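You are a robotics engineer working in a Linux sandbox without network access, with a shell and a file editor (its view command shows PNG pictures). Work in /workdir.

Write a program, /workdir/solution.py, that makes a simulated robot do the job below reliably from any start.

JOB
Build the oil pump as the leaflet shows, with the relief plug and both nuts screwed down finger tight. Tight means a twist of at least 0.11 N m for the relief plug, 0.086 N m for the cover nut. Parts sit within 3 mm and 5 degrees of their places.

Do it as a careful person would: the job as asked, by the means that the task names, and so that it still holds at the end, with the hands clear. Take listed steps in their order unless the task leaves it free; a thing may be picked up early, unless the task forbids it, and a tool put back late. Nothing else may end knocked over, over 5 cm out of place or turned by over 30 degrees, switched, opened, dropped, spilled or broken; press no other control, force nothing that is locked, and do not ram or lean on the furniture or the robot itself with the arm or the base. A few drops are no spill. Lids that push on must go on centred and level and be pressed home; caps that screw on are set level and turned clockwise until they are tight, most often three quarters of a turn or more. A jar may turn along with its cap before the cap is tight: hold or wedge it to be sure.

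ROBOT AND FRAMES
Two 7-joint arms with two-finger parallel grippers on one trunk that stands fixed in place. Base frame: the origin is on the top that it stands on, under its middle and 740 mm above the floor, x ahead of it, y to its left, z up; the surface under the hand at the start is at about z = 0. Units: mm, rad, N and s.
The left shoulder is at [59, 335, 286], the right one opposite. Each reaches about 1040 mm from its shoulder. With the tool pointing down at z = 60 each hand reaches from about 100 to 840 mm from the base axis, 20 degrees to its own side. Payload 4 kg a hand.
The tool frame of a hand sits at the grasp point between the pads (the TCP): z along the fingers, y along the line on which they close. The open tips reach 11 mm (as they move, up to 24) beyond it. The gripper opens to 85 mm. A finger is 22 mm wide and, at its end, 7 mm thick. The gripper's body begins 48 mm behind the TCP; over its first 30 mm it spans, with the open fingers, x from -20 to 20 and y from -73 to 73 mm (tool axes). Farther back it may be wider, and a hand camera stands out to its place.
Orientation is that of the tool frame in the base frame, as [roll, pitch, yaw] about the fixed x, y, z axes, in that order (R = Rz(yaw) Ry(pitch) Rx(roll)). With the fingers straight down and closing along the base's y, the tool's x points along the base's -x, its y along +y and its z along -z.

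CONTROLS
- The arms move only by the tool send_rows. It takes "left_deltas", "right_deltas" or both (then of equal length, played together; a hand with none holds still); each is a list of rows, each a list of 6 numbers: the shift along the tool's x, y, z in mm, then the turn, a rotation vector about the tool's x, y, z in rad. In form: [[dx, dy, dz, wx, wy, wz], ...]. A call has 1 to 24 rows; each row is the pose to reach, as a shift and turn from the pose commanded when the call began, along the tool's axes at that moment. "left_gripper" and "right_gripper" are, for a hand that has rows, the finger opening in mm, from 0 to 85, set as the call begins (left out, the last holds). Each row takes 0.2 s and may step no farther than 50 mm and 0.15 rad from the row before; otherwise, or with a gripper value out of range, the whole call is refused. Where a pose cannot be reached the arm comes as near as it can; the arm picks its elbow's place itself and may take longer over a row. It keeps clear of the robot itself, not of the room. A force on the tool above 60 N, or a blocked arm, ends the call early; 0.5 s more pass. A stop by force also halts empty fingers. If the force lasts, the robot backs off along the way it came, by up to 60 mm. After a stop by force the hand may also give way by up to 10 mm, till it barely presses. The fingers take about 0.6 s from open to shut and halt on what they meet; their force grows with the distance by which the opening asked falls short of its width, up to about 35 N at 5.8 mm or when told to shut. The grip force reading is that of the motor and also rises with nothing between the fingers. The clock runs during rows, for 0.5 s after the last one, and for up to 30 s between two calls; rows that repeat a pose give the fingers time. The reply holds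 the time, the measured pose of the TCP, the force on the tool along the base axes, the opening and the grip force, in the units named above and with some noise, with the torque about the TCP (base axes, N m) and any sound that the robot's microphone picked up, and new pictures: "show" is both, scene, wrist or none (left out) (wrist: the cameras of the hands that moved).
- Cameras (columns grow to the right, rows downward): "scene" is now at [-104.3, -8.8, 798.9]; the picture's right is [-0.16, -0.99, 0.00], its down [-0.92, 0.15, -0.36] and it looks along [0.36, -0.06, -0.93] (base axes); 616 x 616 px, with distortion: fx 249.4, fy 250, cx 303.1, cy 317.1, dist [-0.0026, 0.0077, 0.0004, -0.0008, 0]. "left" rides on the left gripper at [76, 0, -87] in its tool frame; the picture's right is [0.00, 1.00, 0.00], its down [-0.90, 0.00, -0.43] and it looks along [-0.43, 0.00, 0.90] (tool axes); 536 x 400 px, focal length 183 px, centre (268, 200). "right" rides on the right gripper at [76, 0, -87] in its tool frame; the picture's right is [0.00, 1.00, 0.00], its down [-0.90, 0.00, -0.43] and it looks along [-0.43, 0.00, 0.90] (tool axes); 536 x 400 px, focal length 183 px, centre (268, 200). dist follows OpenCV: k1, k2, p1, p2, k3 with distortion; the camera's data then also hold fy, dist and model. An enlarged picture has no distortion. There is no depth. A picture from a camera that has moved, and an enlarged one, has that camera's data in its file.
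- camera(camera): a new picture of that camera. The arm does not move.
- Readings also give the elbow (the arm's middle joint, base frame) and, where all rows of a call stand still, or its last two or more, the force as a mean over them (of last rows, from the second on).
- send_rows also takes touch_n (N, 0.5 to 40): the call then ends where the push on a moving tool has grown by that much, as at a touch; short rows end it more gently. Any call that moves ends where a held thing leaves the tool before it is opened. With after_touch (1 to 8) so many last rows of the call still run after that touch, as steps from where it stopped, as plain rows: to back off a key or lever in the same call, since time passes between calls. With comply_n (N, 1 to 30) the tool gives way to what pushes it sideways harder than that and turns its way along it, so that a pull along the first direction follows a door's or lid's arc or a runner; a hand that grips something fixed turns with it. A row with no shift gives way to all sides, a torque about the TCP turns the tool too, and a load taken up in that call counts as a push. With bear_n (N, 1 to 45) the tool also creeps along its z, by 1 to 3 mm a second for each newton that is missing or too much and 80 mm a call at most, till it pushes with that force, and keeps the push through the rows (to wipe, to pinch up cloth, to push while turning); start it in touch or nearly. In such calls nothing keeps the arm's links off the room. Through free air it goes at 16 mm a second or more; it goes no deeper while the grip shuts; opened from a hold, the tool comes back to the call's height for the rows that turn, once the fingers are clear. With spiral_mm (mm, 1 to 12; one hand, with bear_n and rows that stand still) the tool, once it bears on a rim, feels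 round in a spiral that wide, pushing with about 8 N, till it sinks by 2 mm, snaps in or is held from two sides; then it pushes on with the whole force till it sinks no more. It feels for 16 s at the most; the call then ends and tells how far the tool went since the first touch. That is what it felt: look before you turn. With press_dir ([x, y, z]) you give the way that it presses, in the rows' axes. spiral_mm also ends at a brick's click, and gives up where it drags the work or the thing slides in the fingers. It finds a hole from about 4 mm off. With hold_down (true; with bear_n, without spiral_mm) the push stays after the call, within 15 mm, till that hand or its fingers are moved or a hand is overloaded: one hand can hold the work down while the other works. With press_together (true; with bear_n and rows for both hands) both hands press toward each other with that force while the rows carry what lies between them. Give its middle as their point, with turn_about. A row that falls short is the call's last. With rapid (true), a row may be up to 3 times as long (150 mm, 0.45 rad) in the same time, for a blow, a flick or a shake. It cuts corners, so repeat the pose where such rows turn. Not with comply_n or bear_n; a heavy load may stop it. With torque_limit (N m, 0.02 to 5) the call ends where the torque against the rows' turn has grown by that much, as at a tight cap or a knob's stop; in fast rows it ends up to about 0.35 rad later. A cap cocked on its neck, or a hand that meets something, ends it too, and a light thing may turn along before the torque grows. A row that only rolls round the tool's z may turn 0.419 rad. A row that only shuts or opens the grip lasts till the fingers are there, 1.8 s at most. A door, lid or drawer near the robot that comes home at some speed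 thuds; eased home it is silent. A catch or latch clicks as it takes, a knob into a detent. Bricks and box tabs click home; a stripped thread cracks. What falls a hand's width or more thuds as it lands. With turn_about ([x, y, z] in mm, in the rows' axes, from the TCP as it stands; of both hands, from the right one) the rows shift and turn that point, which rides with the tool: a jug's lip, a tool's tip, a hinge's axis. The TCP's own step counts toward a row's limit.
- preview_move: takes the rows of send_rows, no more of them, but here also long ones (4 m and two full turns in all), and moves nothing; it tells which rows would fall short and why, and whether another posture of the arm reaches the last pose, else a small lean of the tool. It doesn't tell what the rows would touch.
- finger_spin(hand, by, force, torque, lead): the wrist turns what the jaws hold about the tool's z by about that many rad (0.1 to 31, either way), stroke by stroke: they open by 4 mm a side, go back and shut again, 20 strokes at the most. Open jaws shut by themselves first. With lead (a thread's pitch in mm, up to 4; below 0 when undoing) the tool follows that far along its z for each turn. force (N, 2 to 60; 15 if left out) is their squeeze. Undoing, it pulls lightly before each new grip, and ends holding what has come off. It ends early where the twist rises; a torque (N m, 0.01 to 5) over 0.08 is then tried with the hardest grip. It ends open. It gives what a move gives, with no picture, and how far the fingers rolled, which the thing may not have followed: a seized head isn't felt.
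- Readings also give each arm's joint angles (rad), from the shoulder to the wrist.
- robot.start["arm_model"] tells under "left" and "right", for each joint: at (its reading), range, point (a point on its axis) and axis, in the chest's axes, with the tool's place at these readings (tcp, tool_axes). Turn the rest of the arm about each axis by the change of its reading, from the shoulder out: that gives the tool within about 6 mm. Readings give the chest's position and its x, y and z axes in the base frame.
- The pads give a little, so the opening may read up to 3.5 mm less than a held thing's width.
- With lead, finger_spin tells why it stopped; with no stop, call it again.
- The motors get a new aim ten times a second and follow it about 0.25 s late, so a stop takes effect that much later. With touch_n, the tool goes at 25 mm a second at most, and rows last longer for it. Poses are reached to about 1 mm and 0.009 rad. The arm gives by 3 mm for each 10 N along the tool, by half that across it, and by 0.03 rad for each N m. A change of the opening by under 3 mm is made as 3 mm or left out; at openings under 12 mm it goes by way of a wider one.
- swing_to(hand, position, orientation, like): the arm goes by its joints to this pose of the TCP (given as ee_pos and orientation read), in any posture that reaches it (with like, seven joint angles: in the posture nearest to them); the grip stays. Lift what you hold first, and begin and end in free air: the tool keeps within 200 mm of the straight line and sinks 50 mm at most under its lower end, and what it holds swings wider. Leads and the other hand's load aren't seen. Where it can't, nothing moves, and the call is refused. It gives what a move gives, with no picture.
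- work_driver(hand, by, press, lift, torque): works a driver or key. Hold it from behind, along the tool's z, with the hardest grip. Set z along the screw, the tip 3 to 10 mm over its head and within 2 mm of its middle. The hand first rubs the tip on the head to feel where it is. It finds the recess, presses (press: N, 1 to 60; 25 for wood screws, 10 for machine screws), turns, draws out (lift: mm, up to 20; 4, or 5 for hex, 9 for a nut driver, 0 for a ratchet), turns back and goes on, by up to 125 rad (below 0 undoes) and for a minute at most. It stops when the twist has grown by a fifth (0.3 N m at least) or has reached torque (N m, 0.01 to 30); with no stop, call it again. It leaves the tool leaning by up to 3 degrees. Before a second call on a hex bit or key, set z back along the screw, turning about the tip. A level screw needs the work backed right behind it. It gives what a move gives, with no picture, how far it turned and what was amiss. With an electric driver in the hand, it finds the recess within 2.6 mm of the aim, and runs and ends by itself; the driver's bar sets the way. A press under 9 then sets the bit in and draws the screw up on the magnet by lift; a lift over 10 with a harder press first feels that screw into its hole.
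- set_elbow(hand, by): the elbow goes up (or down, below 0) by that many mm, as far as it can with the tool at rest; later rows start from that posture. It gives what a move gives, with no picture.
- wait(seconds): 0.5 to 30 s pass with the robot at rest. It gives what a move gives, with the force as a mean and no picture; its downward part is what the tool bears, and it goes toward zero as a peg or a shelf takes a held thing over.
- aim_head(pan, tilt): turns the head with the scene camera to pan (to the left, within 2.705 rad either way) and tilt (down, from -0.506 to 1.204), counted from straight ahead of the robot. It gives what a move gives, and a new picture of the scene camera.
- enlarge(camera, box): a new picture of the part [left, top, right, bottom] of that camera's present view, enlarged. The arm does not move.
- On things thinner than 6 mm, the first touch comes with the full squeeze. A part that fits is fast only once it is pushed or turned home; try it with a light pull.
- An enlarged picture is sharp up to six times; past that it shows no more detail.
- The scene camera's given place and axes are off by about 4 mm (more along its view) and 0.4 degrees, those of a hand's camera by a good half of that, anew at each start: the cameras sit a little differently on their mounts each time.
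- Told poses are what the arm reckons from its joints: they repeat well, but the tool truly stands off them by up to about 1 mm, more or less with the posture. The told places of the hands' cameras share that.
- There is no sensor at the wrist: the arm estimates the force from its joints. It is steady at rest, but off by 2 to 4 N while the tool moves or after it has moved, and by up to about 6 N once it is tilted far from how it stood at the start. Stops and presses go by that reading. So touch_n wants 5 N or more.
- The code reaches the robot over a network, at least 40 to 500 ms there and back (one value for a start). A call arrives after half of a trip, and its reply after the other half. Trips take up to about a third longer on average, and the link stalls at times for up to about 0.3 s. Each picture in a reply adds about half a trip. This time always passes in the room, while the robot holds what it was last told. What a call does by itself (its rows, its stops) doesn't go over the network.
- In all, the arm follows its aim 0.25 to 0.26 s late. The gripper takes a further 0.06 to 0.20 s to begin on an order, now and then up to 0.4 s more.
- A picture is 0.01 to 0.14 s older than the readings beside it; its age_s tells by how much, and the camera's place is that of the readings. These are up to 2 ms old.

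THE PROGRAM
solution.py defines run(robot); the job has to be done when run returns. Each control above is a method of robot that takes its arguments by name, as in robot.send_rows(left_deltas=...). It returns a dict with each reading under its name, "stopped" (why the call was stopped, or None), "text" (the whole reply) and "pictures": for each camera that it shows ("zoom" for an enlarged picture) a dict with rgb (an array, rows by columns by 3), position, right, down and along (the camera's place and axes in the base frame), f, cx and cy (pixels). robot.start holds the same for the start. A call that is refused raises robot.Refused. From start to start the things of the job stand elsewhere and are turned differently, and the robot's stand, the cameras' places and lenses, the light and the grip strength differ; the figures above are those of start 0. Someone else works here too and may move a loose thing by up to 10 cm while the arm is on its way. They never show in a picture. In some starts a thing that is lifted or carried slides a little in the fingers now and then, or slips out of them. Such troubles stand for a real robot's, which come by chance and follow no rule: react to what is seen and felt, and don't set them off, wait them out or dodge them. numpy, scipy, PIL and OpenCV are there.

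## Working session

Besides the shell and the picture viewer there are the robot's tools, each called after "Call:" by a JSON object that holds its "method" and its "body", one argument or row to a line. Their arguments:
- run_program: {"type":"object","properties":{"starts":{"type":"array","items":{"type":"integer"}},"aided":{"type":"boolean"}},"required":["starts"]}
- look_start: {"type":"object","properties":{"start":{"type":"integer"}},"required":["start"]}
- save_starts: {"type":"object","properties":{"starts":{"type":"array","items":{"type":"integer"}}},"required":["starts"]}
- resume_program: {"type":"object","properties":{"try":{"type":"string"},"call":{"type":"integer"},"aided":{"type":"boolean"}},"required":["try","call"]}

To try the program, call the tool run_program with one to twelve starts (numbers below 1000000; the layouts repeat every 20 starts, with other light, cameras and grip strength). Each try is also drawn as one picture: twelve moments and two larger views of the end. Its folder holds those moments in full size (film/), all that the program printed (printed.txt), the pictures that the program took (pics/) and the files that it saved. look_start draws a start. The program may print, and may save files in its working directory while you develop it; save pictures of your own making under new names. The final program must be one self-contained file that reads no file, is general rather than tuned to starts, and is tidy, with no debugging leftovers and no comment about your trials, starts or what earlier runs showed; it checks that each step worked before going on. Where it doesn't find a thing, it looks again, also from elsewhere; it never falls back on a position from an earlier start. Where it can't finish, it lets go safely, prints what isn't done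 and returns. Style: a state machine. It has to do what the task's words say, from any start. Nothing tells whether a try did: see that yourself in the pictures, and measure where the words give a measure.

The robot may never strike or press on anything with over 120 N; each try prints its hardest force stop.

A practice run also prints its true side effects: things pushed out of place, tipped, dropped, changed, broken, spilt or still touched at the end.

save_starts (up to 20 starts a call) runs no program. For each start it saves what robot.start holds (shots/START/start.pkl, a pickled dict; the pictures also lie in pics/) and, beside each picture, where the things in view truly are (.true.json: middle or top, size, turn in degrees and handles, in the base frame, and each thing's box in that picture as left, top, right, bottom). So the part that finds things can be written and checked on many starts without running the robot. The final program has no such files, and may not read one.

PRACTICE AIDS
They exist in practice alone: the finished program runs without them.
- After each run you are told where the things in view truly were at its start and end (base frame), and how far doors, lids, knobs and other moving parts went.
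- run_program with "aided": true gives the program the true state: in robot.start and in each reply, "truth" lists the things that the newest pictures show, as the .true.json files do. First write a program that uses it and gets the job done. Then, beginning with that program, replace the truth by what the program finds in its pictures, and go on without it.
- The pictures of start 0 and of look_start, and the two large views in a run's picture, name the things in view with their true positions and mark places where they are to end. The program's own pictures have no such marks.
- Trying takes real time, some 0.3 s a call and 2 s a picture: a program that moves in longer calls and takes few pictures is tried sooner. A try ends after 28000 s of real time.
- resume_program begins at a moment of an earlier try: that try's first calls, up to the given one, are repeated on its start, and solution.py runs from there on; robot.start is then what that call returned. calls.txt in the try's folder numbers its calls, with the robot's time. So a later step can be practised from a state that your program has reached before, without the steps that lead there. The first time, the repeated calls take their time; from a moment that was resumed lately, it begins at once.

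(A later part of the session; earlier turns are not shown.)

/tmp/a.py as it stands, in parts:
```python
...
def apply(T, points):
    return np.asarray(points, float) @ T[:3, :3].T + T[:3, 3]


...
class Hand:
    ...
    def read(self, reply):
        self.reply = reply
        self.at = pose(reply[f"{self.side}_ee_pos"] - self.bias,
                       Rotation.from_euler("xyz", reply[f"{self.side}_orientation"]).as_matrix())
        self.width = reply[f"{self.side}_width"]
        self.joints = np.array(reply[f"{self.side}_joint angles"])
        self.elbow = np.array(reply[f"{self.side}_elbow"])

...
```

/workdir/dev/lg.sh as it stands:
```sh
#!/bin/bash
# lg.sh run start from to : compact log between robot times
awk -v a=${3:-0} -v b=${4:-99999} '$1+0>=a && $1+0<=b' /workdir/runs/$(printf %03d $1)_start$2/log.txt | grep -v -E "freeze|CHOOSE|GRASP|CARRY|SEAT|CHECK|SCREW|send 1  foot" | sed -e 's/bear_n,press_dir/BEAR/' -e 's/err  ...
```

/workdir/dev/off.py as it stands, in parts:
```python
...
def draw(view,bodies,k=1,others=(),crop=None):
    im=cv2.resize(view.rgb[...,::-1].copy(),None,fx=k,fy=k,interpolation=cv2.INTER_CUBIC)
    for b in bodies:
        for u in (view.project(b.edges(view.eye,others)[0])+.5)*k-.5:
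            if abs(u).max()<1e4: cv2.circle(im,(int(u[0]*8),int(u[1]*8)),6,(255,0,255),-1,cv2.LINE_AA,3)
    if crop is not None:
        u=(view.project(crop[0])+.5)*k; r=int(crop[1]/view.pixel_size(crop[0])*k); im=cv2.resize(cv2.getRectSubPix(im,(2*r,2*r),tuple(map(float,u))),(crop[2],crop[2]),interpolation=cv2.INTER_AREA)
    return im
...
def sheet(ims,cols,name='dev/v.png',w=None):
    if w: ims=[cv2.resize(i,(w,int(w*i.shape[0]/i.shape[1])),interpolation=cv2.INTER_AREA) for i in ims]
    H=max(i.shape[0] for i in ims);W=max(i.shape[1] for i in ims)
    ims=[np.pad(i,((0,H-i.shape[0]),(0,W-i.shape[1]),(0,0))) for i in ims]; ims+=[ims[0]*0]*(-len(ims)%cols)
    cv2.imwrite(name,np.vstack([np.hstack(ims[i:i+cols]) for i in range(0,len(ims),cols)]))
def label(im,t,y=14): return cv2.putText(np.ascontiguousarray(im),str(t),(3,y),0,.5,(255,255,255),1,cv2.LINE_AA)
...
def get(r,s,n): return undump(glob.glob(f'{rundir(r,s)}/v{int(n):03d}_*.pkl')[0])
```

Call:
{"method": "resume_program", "body": {
  "try": "031_start3",
  "call": 207
}}

```text
start 3: the program ran to its end; ended at 527 s after 87 calls; force stops 0; side effects: none; picture: runs/034_start3/film.png
truly, at the start (base frame, mm): drive gear middle [221.0, -193.0, 43.0], turned 60.0 degrees; idler gear middle [147.0, -58.0, 13.0], turned -161.0 degrees; relief plunger middle [426.0, -181.0, 10.0], turned 152.0 degrees; relief spring middle [353.0, -147.0, 28.0], turned -82.0 degrees; pump cover middle [422.0, 90.0, 14.0], turned 39.0 degrees; relief plug middle [375.0, -204.0, 23.0], turned -40.0 degrees; cover nut middle [361.0, -68.0, 6.0], turned -52.0 degrees; cover nut middle [196.0, -443.0, 6.0], turned -34.0 degrees; leaflet middle [594.0, -357.0, 133.0], turned -82.0 degrees; oil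 filter middle [680.0, 230.0, 55.0], turned -90.0 degrees; relief valve holder middle [295.0, -385.0, 11.0], turned -90.0 degrees; engine oil bottle middle [670.0, 350.0, 112.0], turned -82.0 degrees; brake cleaner can middle [680.0, -700.0, 108.0], turned -70.0 degrees
truly, at the end (base frame, mm): drive gear middle [300.0, -153.0, 61.0], turned 51.0 degrees; idler gear middle [300.0, -187.0, 45.0], turned 147.0 degrees; relief spring middle [366.0, -169.0, 54.0], turned 121.0 degrees; pump cover middle [422.0, 90.0, 14.0], turned 39.0 degrees; relief plug middle [375.0, -204.0, 23.0], turned -40.0 degrees; cover nut middle [361.0, -68.0, 6.0], turned -52.0 degrees; cover nut middle [196.0, -443.0, 6.0], turned -34.0 degrees
Trouble: there is no way to take the relief spring as it lies
Trouble: there is no way to take the relief spring as it lies
The pump is built.
clock 527 views 15 real 144
```

```bash
cd /workdir && cp /tmp/b.py solution.py; dev/lg.sh 34 3 | cut -c1-170 | head -60
```

```text
 0.0 plan right seat plunger [425.63 -180.82 9.82] t0 lean 0.22 w 14 28.00 tips 14.50
 0.0 DRAG relief spring right
 379.1 send 15 at [328.8 115.3 250.3] w 0.00 F [0.3 1.7 1.6] 
 382.7 send 15 at [386.5 -121.6 104.4] w 0.00 F [1.9 2.7 2.1] 
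 385.5 send 8 touch_n at [362.1 -136. 70.5] w 0.00 F [1.1 4. 4.5] 
 387.1 send 5 BEAR at [362.3 -135.7 65. ] w 0.00 F [-0.4 5.3 8.5] 
 391.5 send 15 BEAR at [392.2 -118.1 52.4] w 0.00 F [0. 3.3 4.6] 
 413.7 spot 0 spring [373.93 -133.83 28. ] 2.00 -> spring [362.88 -142.29 16.67] t82 0.55
 413.7 plan right seat plunger [425.63 -180.82 9.82] t0 lean 0.22 w 14 28.00 tips 14.50
 413.7 DRAG relief spring left
 428.3 send 20 at [362.92 -100.11 85.51] w 0.00 F [-0.2 3.5 1.6] 
 431.1 send 8 touch_n at [363.42 -128.61 51.51] w 0.00 F [-0.2 2.1 0.9] 
 432.8 send 5 BEAR at [363.02 -128.41 45.01] w 0.00 F [-0.8 2.3 9.8] 
 437.2 send 15 BEAR at [363.62 -97.21 33.01] w 0.00 F [-0.8 -3.9 10. ] 
 455.9 spot 3 spring [362.88 -117.79 16.67] 2.00 -> spring [367.34 -133.77 18.36] t90 0.46
 455.9 plan right STAGE spring [367.34 -133.77 18.36] t90 lean 30.45 w 13 18.00 tips 5.97
 466.2 hover 6 0.61 [-1.84 -0.62 -0.39] [0.41 -0.8 0.32]
 469.5 send 8 touch_n at [377.02 -128.51 40.61] w 17.70 F [1.8 2.2 0.9] 
 470.7 send 1 at [377.02 -128.51 40.61] w 12.90 F [1.9 2.2 1. ] 
 474.2 send 12 foot [-80.82 166.36 69.97] w 12.90 F [-0.8 0.9 -0.4] 
 477.2 send 12 foot [-129.31 240.5 47.85] w 12.90 F [-3. 1.9 0.5] 
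 477.2 SET_DOWN relief spring right
 477.2 in hand 7 0.75 0.41 shift [0.6 -0.05 0.89] turn [-0.12 -0.53 -0.21]
 479.5 send 6 touch_n foot [-129.43 241.48 32.97] w 12.90 F [-1.7 2. 1.1] 
 495.5 spot 8 spring [540. -40. 16.] 2.00 -> spring [539.93 -37.96 16. ] t0 0.82
 495.5 plan right seat spring [539.93 -37.96 16. ] t0 lean 0.00 w 13 27.00 tips 20.00
 500.1 hover 11 0.90 [0.15 0.3 -0.05] [-0.45 -0.39 -0. ]
 503.3 send 8 touch_n at [539.92 -37.11 45.71] w 26.90 F [0.3 1.8 2.5] 
 504.5 send 1 at [539.92 -37.31 45.71] w 12.90 F [0.5 1.4 2. ] 
 508.6 send 16 foot [0.29 66. 84.85] w 12.90 F [-0.4 0.6 1.5] 
 508.6 in hand 12 0.72 0.56 shift [-0.11 -0.33 0.42] turn [0.17 -0.42 0. ]
 508.6 pump 0.80 [-0.08 0.27 -0. ] [-0.06]
 510.4 send 3 foot [0.03 66.38 80.42] w 12.90 F [0.8 0.5 1.2] 
 513.4 send 12 BEAR foot [0.43 66.08 58.62] w 12.90 F [0.2 1.2 0.7] 
 523.1 in seat 13 0.83 [-0.27 -0.3 -1.82] turn [-0.1 -0.24 0. ] colour 1.00
 523.1 FINISH right
```

Call:
{"method": "resume_program", "body": {
  "try": "031_start11",
  "call": 224
}}

```text
start 11: the program ran to its end; ended at 537 s after 75 calls; force stops 0; side effects: none; picture: runs/035_start11/film.png
truly, at the start (base frame, mm): drive gear middle [508.0, 480.0, 43.0], turned -105.0 degrees; idler gear middle [392.0, 167.0, 19.0], turned 72.0 degrees; relief plunger middle [252.0, 348.0, 10.0], turned -73.0 degrees; relief spring middle [199.0, 60.0, 16.0], turned 90.0 degrees; pump cover middle [662.0, 195.0, 14.0], turned 63.0 degrees; relief plug middle [152.0, 191.0, 21.0], turned 45.0 degrees; cover nut middle [438.0, 245.0, 8.0], turned 131.0 degrees; cover nut middle [188.0, 1.0, 6.0], turned -162.0 degrees; leaflet middle [426.0, -66.0, 133.0], turned -142.0 degrees; pump gear holder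 middle [411.0, 452.0, 13.0], turned -150.0 degrees
truly, at the end (base frame, mm): drive gear middle [316.0, 245.0, 61.0], turned -138.0 degrees; idler gear middle [292.0, 221.0, 45.0], turned 100.0 degrees; relief plunger middle [351.0, 187.0, 70.0], turned -102.0 degrees; relief spring middle [199.0, 60.0, 16.0], turned 90.0 degrees; pump cover middle [662.0, 195.0, 14.0], turned 63.0 degrees; relief plug middle [152.0, 191.0, 21.0], turned 45.0 degrees; cover nut middle [438.0, 245.0, 8.0], turned 131.0 degrees; brake cleaner can middle [198.0, -410.0, 108.0], turned -115.0 degrees
Trouble: the relief plunger is not home
Trouble: the relief plunger is not home
Trouble: there is no way to take the relief plunger as it lies
Trouble: the relief plunger is not home
Trouble: there is no way to take the relief plunger as it lies
Trouble: the relief plunger is not home
Trouble: there is no way to take the relief plunger as it lies
Trouble: the relief plunger is not home
Trouble: there is no way to take the relief plunger as it lies
Not done: relief plunger.
clock 537 views 12 real 110
```

```bash
cd /workdir && dev/lg.sh 35 11 | cut -c1-170 | head -40
```

```text
 432.2 in seat 0 0.85 [-0.04 0.24 47.72] turn [0. 0.1 0. ] colour 0.99
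 432.2 plan left seat plunger [351.61 186.39 75.72] t0 lean 0.10 w 14 28.00 tips 14.50
 436.1 hover 2 0.81 [-0.17 -0.23 0.03] [-0.02 0.27 0. ]
 439.3 send 8 touch_n at [351.6 186.7 104.8] w 28.00 F [-2.4 0.9 -0.3] 
 440.3 send 1 at [351.6 186.7 104.9] w 14.10 F [-2.3 0.8 -0.1] 
 443.0 send 10 foot [0.14 65.05 85.75] w 14.10 F [-0.4 -0.3 -0.5] 
 443.0 in hand 3 0.80 0.70 shift [0.18 -0.16 0.24] turn [0.02 0.14 -0. ]
 443.0 pump 0.84 [-0.47 -0.06 -0. ] [0.12]
 444.7 send 3 foot [0.08 65.16 81.21] w 14.10 F [0.6 -1.2 -0.2] 
 447.5 send 11 BEAR foot [0.02 65.89 68.81] w 14.10 F [-1.1 -3.3 5.6] 
 449.5 send 3 foot [0.39 65.53 72.41] w 14.10 F [-0.5 -0.6 -7.8] 
 451.7 send 8 BEAR foot [0.11 66.04 65.21] w 14.10 F [-4.4 -1.2 11. ] 
 461.1 in seat 4 0.85 [0.27 -0.05 46.58] turn [-0.08 -0.12 -0. ] colour 1.00
 461.1 plan left seat plunger [351.44 186.16 75.75] t0 lean 0.37 w 14 28.00 tips 14.50
 461.1 PUSH_HOME relief plunger left
 466.4 send 7 at [351.2 186.9 123.1] w 0.00 F [-1.9 -1.4 -3.2] 
 468.6 send 8 BEAR at [351.8 186.9 104.1] w 0.00 F [-3.5 -0.9 8.5] 
 474.8 send 24 BEAR at [352. 187. 104.1] w 0.00 F [-8. 0.4 12.3] 
 483.1 in seat 6 0.69 [0.24 -0.09 45.23] turn [-0.08 -0.13 0. ] colour 1.00
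 483.1 plan left seat plunger [351.44 186.16 75.75] t0 lean 0.37 w 14 28.00 tips 14.50
 483.1 PUSH_HOME relief plunger left
 488.4 send 7 at [352.5 187.3 120.6] w 0.00 F [-1.6 0.9 -1.8] 
 490.6 send 8 BEAR at [352.5 186.9 104.1] w 0.00 F [-2.5 -0.1 10.8] 
 496.8 send 24 BEAR at [352.7 186.9 104.1] w 0.00 F [-5.5 -0.1 9. ] 
 505.0 in seat 8 0.77 [0.29 -0.07 40.82] turn [0.12 -0.04 0. ] colour 1.00
 505.0 plan left seat plunger [351.44 186.16 75.75] t0 lean 0.37 w 14 28.00 tips 14.50
 505.0 PUSH_HOME relief plunger left
 510.6 send 8 at [351.2 186.8 116.9] w 0.00 F [-1.9 1.2 -2.6] 
 512.8 send 8 BEAR at [351.3 186.7 104.2] w 0.00 F [-4.6 0.9 10.9] 
 519.0 send 24 BEAR at [351.5 186.7 104.2] w 0.00 F [-7.9 1.4 12. ] 
 527.3 in seat 10 0.81 [0.21 0.01 41.92] turn [0.12 -0.14 -0. ] colour 1.00
 527.3 plan left seat plunger [351.44 186.16 75.75] t0 lean 0.37 w 14 28.00 tips 14.50
 527.3 FINISH relief plunger left
```

```bash
cd /workdir && for d in runs/024_* runs/026_* runs/031_*; do echo "== $d"; awk '/^ *[0-9.]+ SEAT relief plunger/{p=1} /CHECK/{p=0} /in seat/{if(q)print; q=0} p{q=1; if($0~/send/ && $0!~/send 1 /)print}' $d/log.txt | sed -e 's/bear_n,press_dir/B/' -e 's/err \[[^]]*\] \[[^]]*\]//' -e 's/  */ /g' -e 's/\[ /[/g' -e 's/ w [0-9.]*//' -e 's/^ *[0-9.]* //' -e 's/turn.*//' -e 's/the [a-z]* tool went.*//' -e 's/send //' -e 's/foot \[[^ ]* [^ ]* /[/' | head -9 | tr '\n' '|'; echo; done
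```

```text
== runs/024_start0
3 [80.72] F [0.1 1.6 0.3] |11 B [65.32] F [-2.8 4.8 9.6] |in seat 54 0.80 [-0.73 -0.17 -1.97] |
== runs/024_start1
3 [81.19] F [-2.2 0.3 1.1] |11 B [66.09] F [-3.6 -1.6 10.1] |in seat 60 0.73 [-0.37 -0.09 -2.79] |
== runs/024_start7
3 [81.56] F [-0.3 0.8 1.2] |11 B [64.86] F [-0.6 -1.7 10.2] |in seat 54 0.84 [0.39 0.08 -0.71] |
== runs/024_start8
3 [81.42] F [-0.4 1.3 0.8] |11 B [64.42] F [-0.9 -2.8 10.3] |in seat 53 0.84 [0.43 0.05 -2.53] |
== runs/026_start2
3 [82.01] F [1.2 1.9 1. ] |11 B [75.02] F [1. -0.8 9.4] |3 B,spiral_mm [68.32] F [0.1 0.2 0.8] stopped in row 3 (right hand): it sank and bears again, or is held from two sides |6 B [66.22] F [-2.9 0.1 10.1] |in seat 61 0.39 [-0.19 -0.19 63.81] |4 [85.92] F [0.5 -0.8 0.5] |3 [81.25] F [1.7 1. 1.6] |11 B [65.95] F [-1.3 -0.7 11.3] |in seat 69 0.84 [0.11 0.07 -1.96] |
== runs/026_start4
3 [81.02] F [-1.4 -0.4 2.4] |11 B [76.12] F [-1.4 -0.7 9.4] |3 B,spiral_mm [70.32] F [3.1 2.2 8.1] |7 B [70.22] F [3.3 1.7 10.1] |5 [85.22] F [0.7 0.5 -0.8] |4 [86.14] F [-0.1 0. 1.1] |3 [81.43] F [0.3 -0.3 1.5] |11 B [76.03] F [0.2 -1.1 9.7] |3 B,spiral_mm [70.43] F [1.9 -1.8 8.1] |
== runs/026_start5
3 [82.01] F [0.1 0.1 1.3] |11 B [65. ] F [-1.4 2.6 9.8] |in seat 66 0.83 [0.08 0.1 -1.59] |
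== runs/026_start6
3 [81.23] F [0.5 0.5 -1. ] |11 B [74.23] F [-2.2 -1.7 10. ] |3 B,spiral_mm [68.84] F [-2.8 -0.7 -0.1] stopped in row 3 (right hand): it sank and bears again, or is held from two sides |7 B [68.44] F [-5.1 -4.7 10.8] |5 [82.54] F [-0.3 -0.1 -1.1] |4 [85.97] F [0.7 -0.4 -1.7] |3 [80.89] F [-0.8 0.2 -1.8] |11 B [67.09] F [-2. -2.5 10.7] |3 B,spiral_mm [67.19] F [-1.5 -1.8 0.2] stopped in row 3 (right hand): it sank and bears again, or is held from two sides |
== runs/031_start11
3 [81.63] F [-1.4 -0.4 -0.7] |11 B [67.33] F [-0.2 -0.6 5.2] |3 [70.73] F [-2.4 1. -7.3] |7 B [65.23] F [-4.3 2.1 8.3] |in seat 63 0.86 [-0.03 0.21 47.05] |
== runs/031_start15
3 [81.57] F [0.4 -1.2 -0.2] |11 B [70.47] F [-0.6 -3.8 9. ] |4 [82.37] F [0.5 -1.9 -1.5] |11 B [64.37] F [-0.5 -2. 9.8] |in seat 99 0.81 [0.61 -0.74 -2.11] |
== runs/031_start3
3 [81.2 ] F [-0.3 1.2 0.8] |11 B [74.1 ] F [-0.8 -0.4 9.3] |4 [82.5 ] F [0. -0.2 0.5] |11 B [74. ] F [-1. -1.1 9.2] |4 [82.5 ] F [0.6 0.7 -1.3] |11 B [64.5 ] F [1.6 -2.7 4.4] |in seat 64 0.83 [-0.01 -0.02 -1.34] |
== runs/031_start9
3 [81.55] F [-1.8 0.4 1.4] |11 B [64.95] F [-2.2 0.6 8.9] |in seat 62 0.82 [0.53 1.23 -0.99] |
```

```bash
cd /workdir && cat > /tmp/t9.py <<'EOF'
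exec(open('dev/off.py').read())
ims=[]
for r,s,ns in ((35,11,(4,10)),(34,3,(13,))):
    for n in ns:
        d=get(r,s,n); b=d['bodies'][0]
        for v in d['views']:
            ims.append(label(draw(v,[],3,crop=(apply(d['bench'].pump.pose,[0,66,79]),17,400)),f'{s}:{n}'))
sheet(ims,3)
EOF
python /tmp/t9.py
```

```text
(no output)
```

View /workdir/dev/v.png

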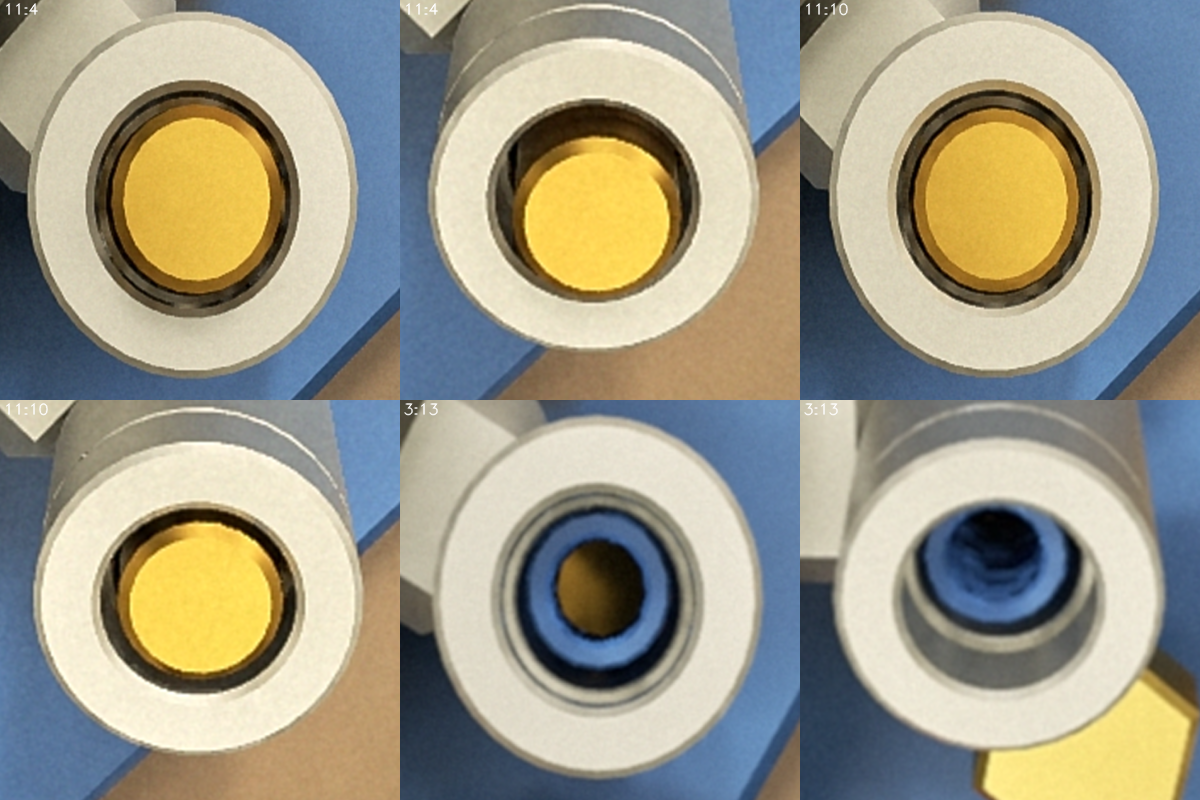

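```bash
cd /workdir && wc -l src/*.py && cat src/70_job.py
```

```text
    16 src/00_head.py
    92 src/10_geom.py
   203 src/20_shapes.py
    66 src/25_things.py
   156 src/30_view.py
   124 src/35_fit.py
    68 src/40_find.py
   114 src/42_parts.py
    48 src/45_gripper.py
    86 src/48_bench.py
   278 src/50_hand.py
   333 src/60_plan.py
    40 src/65_close.py
   493 src/70_job.py
  2117 total
# ----------------------------------------------------------------------------- the job

HEAD_AIMS = ((0.0, 1.1), (0.45, 1.0), (-0.45, 1.0))
PLATE_PLACES = ((48, 62), (-48, 62), (60, -25), (-60, 10))  # where the blue spring may lie unseen on the blue plate
MOST_EFFORTS = 16  # how often things may go wrong or a part be put down, in one step
IN_TOWER = (PLUNGER, SPRING)  # these end deep in the bore, where only their tops show
TWISTS = {IDLER: 0.12, COVER: 0.03}  # how far these are turned to and fro to find the teeth or the studs


class State(Enum):
    START = auto()
    SURVEY = auto()
    MAP = auto()
    CALIBRATE = auto()
    FIND = auto()
    SEARCH = auto()
    CHOOSE = auto()
    DRAG = auto()
    GRASP = auto()
    CARRY = auto()
    SET_DOWN = auto()
    SEAT = auto()
    SCREW = auto()
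    UNSCREW = auto()
    PUSH_HOME = auto()
    CHECK = auto()
    RECOVER = auto()
    FINISH = auto()
    END = auto()


class Job:
    """The state machine. Each state is the method of its name, and returns the next state."""

    def __init__(self, robot):
        self.robot = robot
        self.hands = [Hand(robot, side) for side in ("left", "right")]
        self.hand = None  # the hand at work; any other is parked
        self.scene = Camera(robot, "scene")
        self.bench = Bench([hand.shoulder for hand in self.hands])
        self.steps = list(STEPS)  # those that are still to do
        self.head_aims = itertools.cycle(HEAD_AIMS)
        self.overview = []  # the newest views of the scene camera: a wide one, then enlarged ones
        self.spots = []  # where a part may be
        self.searches = []  # places to look over from above; None for a new survey
        self.plan = self.target = None
        self.failed = []  # the grasps that have failed in this step, as (hand, pose)
        self.at_seat = False  # whether the part of this step was last known to be at its seat
        self.efforts = 0

    @property
    def step(self):
        return self.steps[0]

    def run(self, state=State.START):
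        while state is not State.END:
            if self.efforts > MOST_EFFORTS:
                state = State.FINISH
            try:
                state = getattr(self, state.name.lower())()
            except (Trouble, self.robot.Refused) as trouble:
                self.note_trouble(trouble)
                state = State.END if state is State.FINISH else State.RECOVER
        undone = ", ".join(step.kind.name for step in self.steps)
        print(f"Not done: {undone}." if undone else "The pump is built.")

    # ------------------------------------------------------------------------- getting to know the bench

    def start(self):
        for hand in self.hands:
            hand.move(at_height(hand.aim, 400))
        for hand in sorted(self.hands, key=lambda hand: -abs(hand.at[1, 3])):
            hand.swing_to(hand.parking)
        return State.SURVEY

    def survey(self):
        """Takes pictures of the whole bench, with the arms out of the way."""
        self.use(None)
        pan, tilt = next(self.head_aims)
        place = camera_pose(self.robot.aim_head(pan=pan, tilt=tilt)["pictures"]["scene"])
        arms = [piece for hand in self.hands for piece in hand.outline()]
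        arms += [piece for body in self.bench.robot for piece in body.pieces()]
        wide = self.scene.enlarge(place, np.array([330.0, 0, 0]), 800, arms)
        self.scene.learn_bench(wide, lattice((150, 500, 0), 10) + [270, 0, 0])
        if not self.bench.pump:
            quality, pump = find_pump(wide)
            if quality < 0.3:
                raise Trouble("the pump is not in view")
            self.bench.pump = pump
        middles = [apply(self.bench.pump.pose, [x, y, 0]) for x in (-320, 20, 360) for y in (-100, 220)]
        self.overview = [wide] + [self.scene.enlarge(place, middle, 225, arms) for middle in middles]
        return State.MAP

    def map(self):
        """Finds what stands round the pump in the pictures of the survey."""
        bench, (wide, *tiles) = self.bench, self.overview
        bench.leaflet = find_leaflet(wide, bench.pump, bench.leaflet)[1] or bench.leaflet
        bench.holders = find_holders(tiles, bench.pump.middle, [body for body in (bench.pump, bench.leaflet) if body])
        bench.take_in(wide, 11000)
        if not all(hand.calibrated for hand in self.hands):
            return State.CALIBRATE
        self.note_spots(tiles)
        return State.FIND

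    def calibrate(self):
        """Measures the pump with each hand's camera, which tells how that camera and the scene camera sit."""
        bench = self.bench
        for hand in [hand for hand in self.hands if not hand.calibrated]:
            middle = ball(apply(bench.pump.pose, [0, 10, 45]))
            views = self.views_of(middle, 90, 4, hand, distance=110, without=bench.pump)
            bare = grown(bench.bare, -4) & (np.linalg.norm(bench.cells - bench.pump.middle, axis=2) < 300)
            hand.camera.learn_bench(hand.look(bench.pump.middle, 400), bench.cells[bare])
            pump = calibrate(bench.pump, views)
            if support(pump, views) < 0.5:
                raise Trouble(f"the {hand.side} camera does not make out the pump")
            if any(other.calibrated for other in self.hands):
                hand.bias = pump.middle - bench.pump.middle
                hand.aim = hand.at = shifted(hand.at, -hand.bias)
            else:
                told = self.overview[0].told
                self.scene.correction = inverse(told) @ pump.pose @ inverse(bench.pump.pose) @ told
                fit(pump, self.overview[1:], (4, 3, 2, 1.5, 1), FIXED, camera_doubt=HEAD_DOUBT)
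                bench.pump = pump
            hand.calibrated = True
        self.search_round(bench.pump.middle)
        return State.MAP

    # ------------------------------------------------------------------------- finding the parts

    def find(self):
        """Looks closely at the likeliest spot, till all parts that are still needed are known."""
        bench, missing = self.bench, self.missing()
        self.spots = [spot for spot in self.spots if set(spot.kinds) & missing and not bench.accounts_for(spot.middle)]
        if not self.spots:
            return State.SEARCH if missing else State.CHOOSE
        spot = max(self.spots, key=self.promise)
        self.spots = [other for other in self.spots if other.kinds != spot.kinds or spread(other.middle, spot.middle) > 14]
        radius = max(kind.radius for kind in spot.kinds) + spot.reach + 8
        part = recognise(spot, self.views_of(ball(spot.middle), radius, 3), bench)
        if part:
            bench.parts = [other for other in bench.parts if spread(other.middle, part.middle) > 8] + [part]
            self.look_round(part.middle)
        return State.FIND

    def search(self):
        """Looks over another piece of the bench for the parts that are missing."""
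        if not self.searches:
            return State.CHOOSE if any(part.shape is self.step.kind for part in self.bench.parts) else State.FINISH
        place = self.searches.pop(0)
        if place is None:
            return State.SURVEY
        if isinstance(place, Spot):
            self.spots.append(place)
        else:
            self.note_spots(self.views_of(ball(place), 150, 1, distance=200, slant=0.0))
        return State.FIND

    def missing(self):
        known = [part.shape for part in self.bench.parts]
        needed = [step.kind for step in self.steps]
        return {kind for kind in needed if known.count(kind) < needed.count(kind)}

    def promise(self, spot):
        """The cover comes first, since its pieces look like gears; then likely spots near the hand."""
        return (COVER in spot.kinds) + spot.merit - (spread(spot.middle, self.hand.at[:3, 3]) / 2000 if self.hand else 0)

    def note_spots(self, views):
        self.spots += [spot for view in views for spot in spots_in(view, self.bench, self.missing())]

    def search_round(self, point, first=()):
        """Sets out the search: some places, then all round the pump, the nearest to a point first."""
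        pump = self.bench.pump
        plate = [Spot((SPRING,), apply(pump.pose, [x, y, 28]), 1.0, 36.0) for x, y in PLATE_PLACES]
        places = [place for place in lattice((340, 510, 0), 170) + pump.middle * [1, 1, 0]
                  if place[0] > 60 and spread(place, pump.middle) < 540]
        places.sort(key=lambda place: spread(place, point))
        self.searches = [*first, None, *plate, *places, None]

    def look_again(self, kind, point):
        """Sets out the search for a part that has just been left at a point."""
        self.spots.append(Spot((kind,), point, 2.0, 20.0))
        self.search_round(point, [point])

    # ------------------------------------------------------------------------- moving a part

    def choose(self):
        """Chooses the hand, the grip and the place for the next move of a part."""
        bench, step = self.bench, self.step
        upright = bench.pump.pose @ pose([*step.at, 95], downward(0))
        seaters = [hand for hand in self.hands if not step.lead or hand.strain(upright, any_roll=True) < 1]
        ranked = [(hand, float(hand is not self.hand)) for hand in self.hands]

        def untried(plan):
            return not any(hand is plan.hand and apart(T, plan.grasp) < 45 for hand, T in self.failed)

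        options = []
        for part in [part for part in bench.parts if part.shape is step.kind]:
            entries = plans_for(ranked, seaters, bench, part, step)
            options += itertools.islice((entry for entry in entries if untried(entry[1])), 1)
        if not options:
            self.note_trouble(f"there is no way to take the {step.kind.name} as it lies")
            return State.PUSH_HOME if self.at_seat and step.kind in IN_TOWER else State.DRAG
        self.plan = min(options, key=lambda entry: entry[0])[1]
        return State.GRASP

    def drag(self):
        """Draws a part that can't be taken to where there is more room. It is then looked for anew."""
        bench = self.bench
        part = next(part for part in bench.parts if part.shape is self.step.kind)
        choices = [] if self.step.entered(part, bench.pump) else drags(self.hands, bench, part)
        for _, (hand, start, way) in itertools.islice(choices, 0, 20, 5):
            self.use(hand)
            over = shifted(start, 3 * UP)
            if travel(hand, bench, backed(over, HOVER), 0.0, then=[start, shifted(start, way)]):
                if not hand.move(over, 8, rest=2, touch_n=8):
                    hand.press([hand.aim] * 5)
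                    hand.press(hand.path(hand.aim, shifted(hand.aim, way), 2.5))
                hand.move(backed(hand.aim, HOVER), 15)
                self.look_again(part.shape, part.middle + 0.7 * way)
                break
        bench.parts.remove(part)
        if not self.searches:
            self.search_round(part.middle)
        return State.FIND

    def grasp(self):
        """Makes sure that the part is still there, and takes it."""
        bench, plan, hand, name = self.bench, self.plan, self.plan.hand, self.step.kind.name
        self.use(hand)
        self.failed.append((hand, plan.grasp))  # till it has worked
        if not travel(hand, bench, backed(plan.grasp, HOVER), plan.opening, then=[plan.grasp]):
            return State.CHOOSE
        bench.parts.remove(plan.part)
        expected = plan.part.middle
        view = hand.look(expected, plan.part.shape.radius + 12)
        quality, plan.part = best_fit([plan.part], [view], CLOSE, RESTING, bench.near(expected, 80))
        if quality < 0.45 or spread(plan.part.middle, expected) > 2.0:
            raise Trouble(f"the {name} is not where it was")
        near = backed(plan.grasp, HOVER - 10)
        if hand.follow(hand.path(hand.aim, near) + hand.path(near, plan.grasp, 10), rest=3, touch_n=8):
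            raise Trouble(f"the fingers met something on their way to the {name}")
        aside = (inverse(plan.grasp) @ hand.at)[:3, 3] * [1, 0, 1]
        hand.set_fingers(0)
        if not -4.0 < hand.width - plan.grip.width < 2.5:
            hand.set_fingers(plan.opening)
            raise Trouble(f"the fingers did not close on the {name}")
        self.failed.pop()
        hand.load = plan.part.at(shifted(inverse(plan.grip.tool), -aside))
        return State.UNSCREW if self.step.lead and self.step.entered(plan.part, bench.pump) else State.CARRY

    def carry(self):
        """Takes the part to just over its seat, or over the place where it is to be put down."""
        hand, self.at_seat = self.hand, False
        for _, self.target in itertools.islice(self.plan.targets, 8):
            over = at_height(self.target, self.step.hover) if self.plan.seats else shifted(self.target, 15 * UP)
            end = at_height(self.target, self.step.let_go) if self.plan.seats else self.target
            to_tool = inverse(hand.load.pose)
            if travel(hand, self.bench, over @ to_tool, then=[end @ to_tool]):
                return State.SEAT if self.plan.seats else State.SET_DOWN
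        self.failed.append((hand, self.plan.grasp))
        raise Trouble(f"there is no way to carry the {self.step.kind.name} on")

    def set_down(self):
        """Puts the part down on the bench, to be taken anew."""
        hand, part = self.hand, self.plan.part.at(self.target)
        self.look_at_load(hand.held.middle)
        hand.bring(shifted(self.target, 0.3 * UP), 5)
        if hand.held.lowest > part.lowest + 8:
            raise Trouble(f"something is in the way under the {part.shape.name}")
        self.let_go()
        self.efforts += 1
        self.look_again(part.shape, part.middle)
        return State.FIND

    # ------------------------------------------------------------------------- fitting a part

    def seat(self):
        """Lowers the part into its seat; a threaded one is given its first turn."""
        hand, step = self.hand, self.step
        for _ in range(3):
            home = self.line_up()
            hand.move(at_height(home, step.entry + 2.5) @ inverse(hand.load.pose), 8, rest=2)
            self.at_seat = True
            entered = self.start_thread() if step.lead else self.insert(home)
            if entered or not hand.holding:
                break
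            hand.move(shifted(hand.aim, UP * (step.hover - hand.held.pose[2, 3])), 10, rest=3)
        else:
            raise Trouble(f"the {step.kind.name} does not go in")
        if step.lead and hand.holding:
            return State.SCREW
        self.let_go()
        return State.CHECK

    def line_up(self):
        """Measures the part and the pump in one picture and brings them in line. Returns the part's pose at home."""
        hand, bench, step = self.hand, self.bench, self.step
        for _ in range(3):
            view = self.look_at_load(at_height(self.target, step.rim)[:3, 3])
            pump = fit(bench.pump, [view], (1.5, 1.0, 0.6), NEARLY_FIXED, [hand.held] + bench.seated, self.target)
            home = pump.pose @ inverse(bench.pump.pose) @ self.target
            over = at_height(home, step.hover)
            if apart(hand.held.pose, over) < 5:
                break
            hand.move(over @ inverse(hand.load.pose), 10, rest=3)
        return home

    def look_at_load(self, point):
        """A view of the load and of a point under it. Notes how the load sits in the fingers."""
        hand, held = self.hand, self.hand.held
        view = hand.look((held.middle + point) / 2, max(held.shape.radius + 20, 55))
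        quality, held = find_in_hand(hand, view, self.bench.near(point, 80))
        if not hand.holding:
            raise Trouble(f"the {held.shape.name} has left the fingers")
        if quality > 0.35:
            hand.load = held.at(inverse(hand.at) @ held.pose)
        return view

    def insert(self, home):
        """Pushes the part down as far as the fingers can follow, feeling for the way if it meets an edge."""
        hand, step = self.hand, self.step

        def push():
            way = hand.held.pose[2, 3] - step.let_go
            if way > 0 and hand.holding:
                hand.press([hand.aim] * min(int(way / 3) + 6, 24))
            return hand.held.pose[2, 3] < step.inside or not hand.holding

        if push():
            return True
        if step.kind in IN_TOWER:
            for turn in np.arange(7) * 2.4:
                foot = hand.held.pose[2, 3]
                clear = at_height(home, foot + 5 if foot < step.inside + 4 else step.entry + 4)
                hand.move(shifted(clear, 0.7 * level(turn)) @ inverse(hand.load.pose), 8, rest=2)
                if push():
                    return True
            return hand.held.pose[2, 3] < step.inside + 4
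        if step.kind in TWISTS:
            axis = apply(hand.held.pose, [*HANDLES[step.kind][0].at, 0])
            hand.press([about(axis, UP * TWISTS[step.kind] * np.sin(t)) @ hand.aim for t in np.linspace(0, TURN, 21)])
            if push():
                return True
        hand.press([hand.aim] * 3, spiral_mm=3)
        return push()

    def start_thread(self):
        """Sets the part on its thread, turns it half round and tries it with a light pull."""
        hand = self.hand
        hand.press([hand.aim] * 5)
        hand.press([hand.aim @ pose(rotation=rot(UP * turn)) for turn in np.linspace(0.25, 3.5, 14)])
        set_on = hand.aim
        hand.move(shifted(set_on, 4 * UP), 2, rest=1)
        caught = hand.at[2, 3] - set_on[2, 3] < 1.8
        if caught:
            hand.send([shifted(hand.aim, -4 * UP)])
            hand.aim = hand.at
        return caught

    def screw(self):
        """Turns the part till it is tight."""
        hand, step = self.hand, self.step
        while hand.held.pose[2, 3] > step.home - 4:
            height = hand.at[2, 3]
            if hand.spin(24.0, step.lead, step.torque):
                break
            if hand.at[2, 3] > height - 0.5:
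                raise Trouble(f"the {step.kind.name} does not go down")
        else:
            self.let_go()
            raise Trouble(f"the {step.kind.name} does not get tight")
        self.let_go()
        return State.CHECK

    def unscrew(self):
        """Takes off a part that has not gone home on its thread, to set it on anew."""
        hand, step = self.hand, self.step
        for _ in range(4):
            hand.spin(-24.0, -step.lead)
            if hand.width < self.plan.grip.width + 2.5:
                return State.CARRY
        self.let_go()
        raise Trouble(f"the {step.kind.name} does not come off")

    def push_home(self):
        """Rubs the top of a part that has stuck in the tower's mouth with the shut fingers, so that it drops."""
        hand, part = self.hand, self.bench.parts[-1]
        top = np.r_[self.target[:2, 3], part.pose[2, 3] + part.shape.high[2]]
        poses = [pose(top + UP * (tip_reach(0) + 14), downward(turn)) for turn in np.arange(12) * TURN / 12]
        poses.sort(key=lambda T: apart(hand.aim, T) + 1000 * hand.strain(T))
        if any(travel(hand, self.bench, T, 0.0) for T in poses[:3]):
            hand.press([hand.aim] * 8)
            hand.press([shifted(hand.aim, turn / 6 * level(turn)) for turn in np.linspace(0, 2 * TURN, 24)])
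            hand.move(backed(hand.aim, HOVER), 15)
        self.bench.parts.remove(part)
        return State.CHECK

    def check(self):
        """Looks whether the part is home."""
        bench, step, self.at_seat = self.bench, self.step, False
        part = Body(step.kind, at_height(self.target, step.home))
        upper = apply(part.pose, step.kind.points[step.kind.points[:, 2] > step.kind.middle[2]][::5])
        others, radius = bench.things(), step.kind.radius + 12
        bench.seated.append(part.at(at_height(self.target, step.entry)))
        try:
            if step.kind in IN_TOWER:
                views = self.views_of(upper, radius, 1, self.hand, without=bench.seated[-1], slant=0.0)
                views += self.views_of(ball(bench.seated[-1].pose[:3, 3]), radius, 1, self.hand, without=bench.seated[-1])
            else:
                views = self.views_of(upper, radius, 2, self.hand, without=bench.seated[-1])
        finally:
            bench.seated.pop()
        quality, part = find_in_seat(step, part.pose, views, others)
        if quality < 0.3:
            raise Trouble(f"the {step.kind.name} is not in its seat")
        if part.pose[2, 3] > step.home + (12 if step.kind in IN_TOWER else 2.5):
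            self.note_trouble(f"the {step.kind.name} is not home")
            bench.parts.append(part)
            self.at_seat = True
            return State.CHOOSE
        bench.seated.append(part)
        self.steps.pop(0)
        self.efforts, self.failed = 0, []
        return State.FIND if self.steps else State.FINISH

    # ------------------------------------------------------------------------- when things go wrong, and the end

    def recover(self):
        """Puts a part that is still held back where it was; else draws back and looks for it."""
        hand = self.hand
        if not all(hand.calibrated for hand in self.hands):
            return State.SURVEY
        if hand and hand.holding:
            self.plan.seats, self.plan.targets = False, iter([(0.0, self.plan.part.pose)])
            return State.CARRY
        if hand:
            hand.load = None
            hand.move(backed(hand.aim, HOVER), 15)
            self.search_round(hand.at[:3, 3], [hand.at[:3, 3] * [1, 1, 0]])
        return State.CHECK if self.at_seat else State.FIND

    def finish(self):
        """Sets down what is still held, and parks the hands."""
        if self.hand and self.hand.holding:
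            held = self.hand.held
            self.hand.bring(shifted(held.pose, -UP * held.lowest), 10)
            self.let_go()
        self.use(None)
        return State.END

    # ------------------------------------------------------------------------- shared by the states

    def note_trouble(self, trouble):
        print(f"Trouble: {trouble}")
        self.efforts += 1

    def use(self, hand):
        """Parks the hand at work, unless it is the one that is wanted."""
        last, self.hand = self.hand, hand
        if last and last is not hand and not travel(last, self.bench, last.parking):
            last.move(at_height(last.aim, 400))
            last.swing_to(last.parking)

    def let_go(self):
        hand = self.hand
        hand.set_fingers(self.plan.grip.width + RELEASE)
        hand.load = None
        hand.move(backed(hand.aim, HOVER), 15)

    def look_round(self, point):
        """If something unknown may stand near a point, takes a wide view of it with the hand at work."""
        if self.hand.calibrated and self.bench.risk(point + lattice((140, 140, 0), 20)):
            self.bench.take_in(self.hand.look(point, 400))

    def views_of(self, points, radius, count, hand=None, **options):
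        """Views of some points from different sides, by a given hand or else by the one that is best placed."""
        def ease(hand):
            return next(viewpoints(hand, self.bench, points, **options), (np.inf,))[0] + (hand is not self.hand)

        self.use(hand or min(self.hands, key=ease))
        views = []
        for _ in range(count):
            choices = itertools.islice(viewpoints(self.hand, self.bench, points, views, **options), 0, 40, 5)
            if any(travel(self.hand, self.bench, T, 85.0) for _, T in choices):
                views.append(self.hand.look(points.mean(0), radius))
                self.look_round(points.mean(0))
        if not views:
            raise Trouble("no hand gets a view of the place")
        return views


def run(robot):
    Job(robot).run()
```

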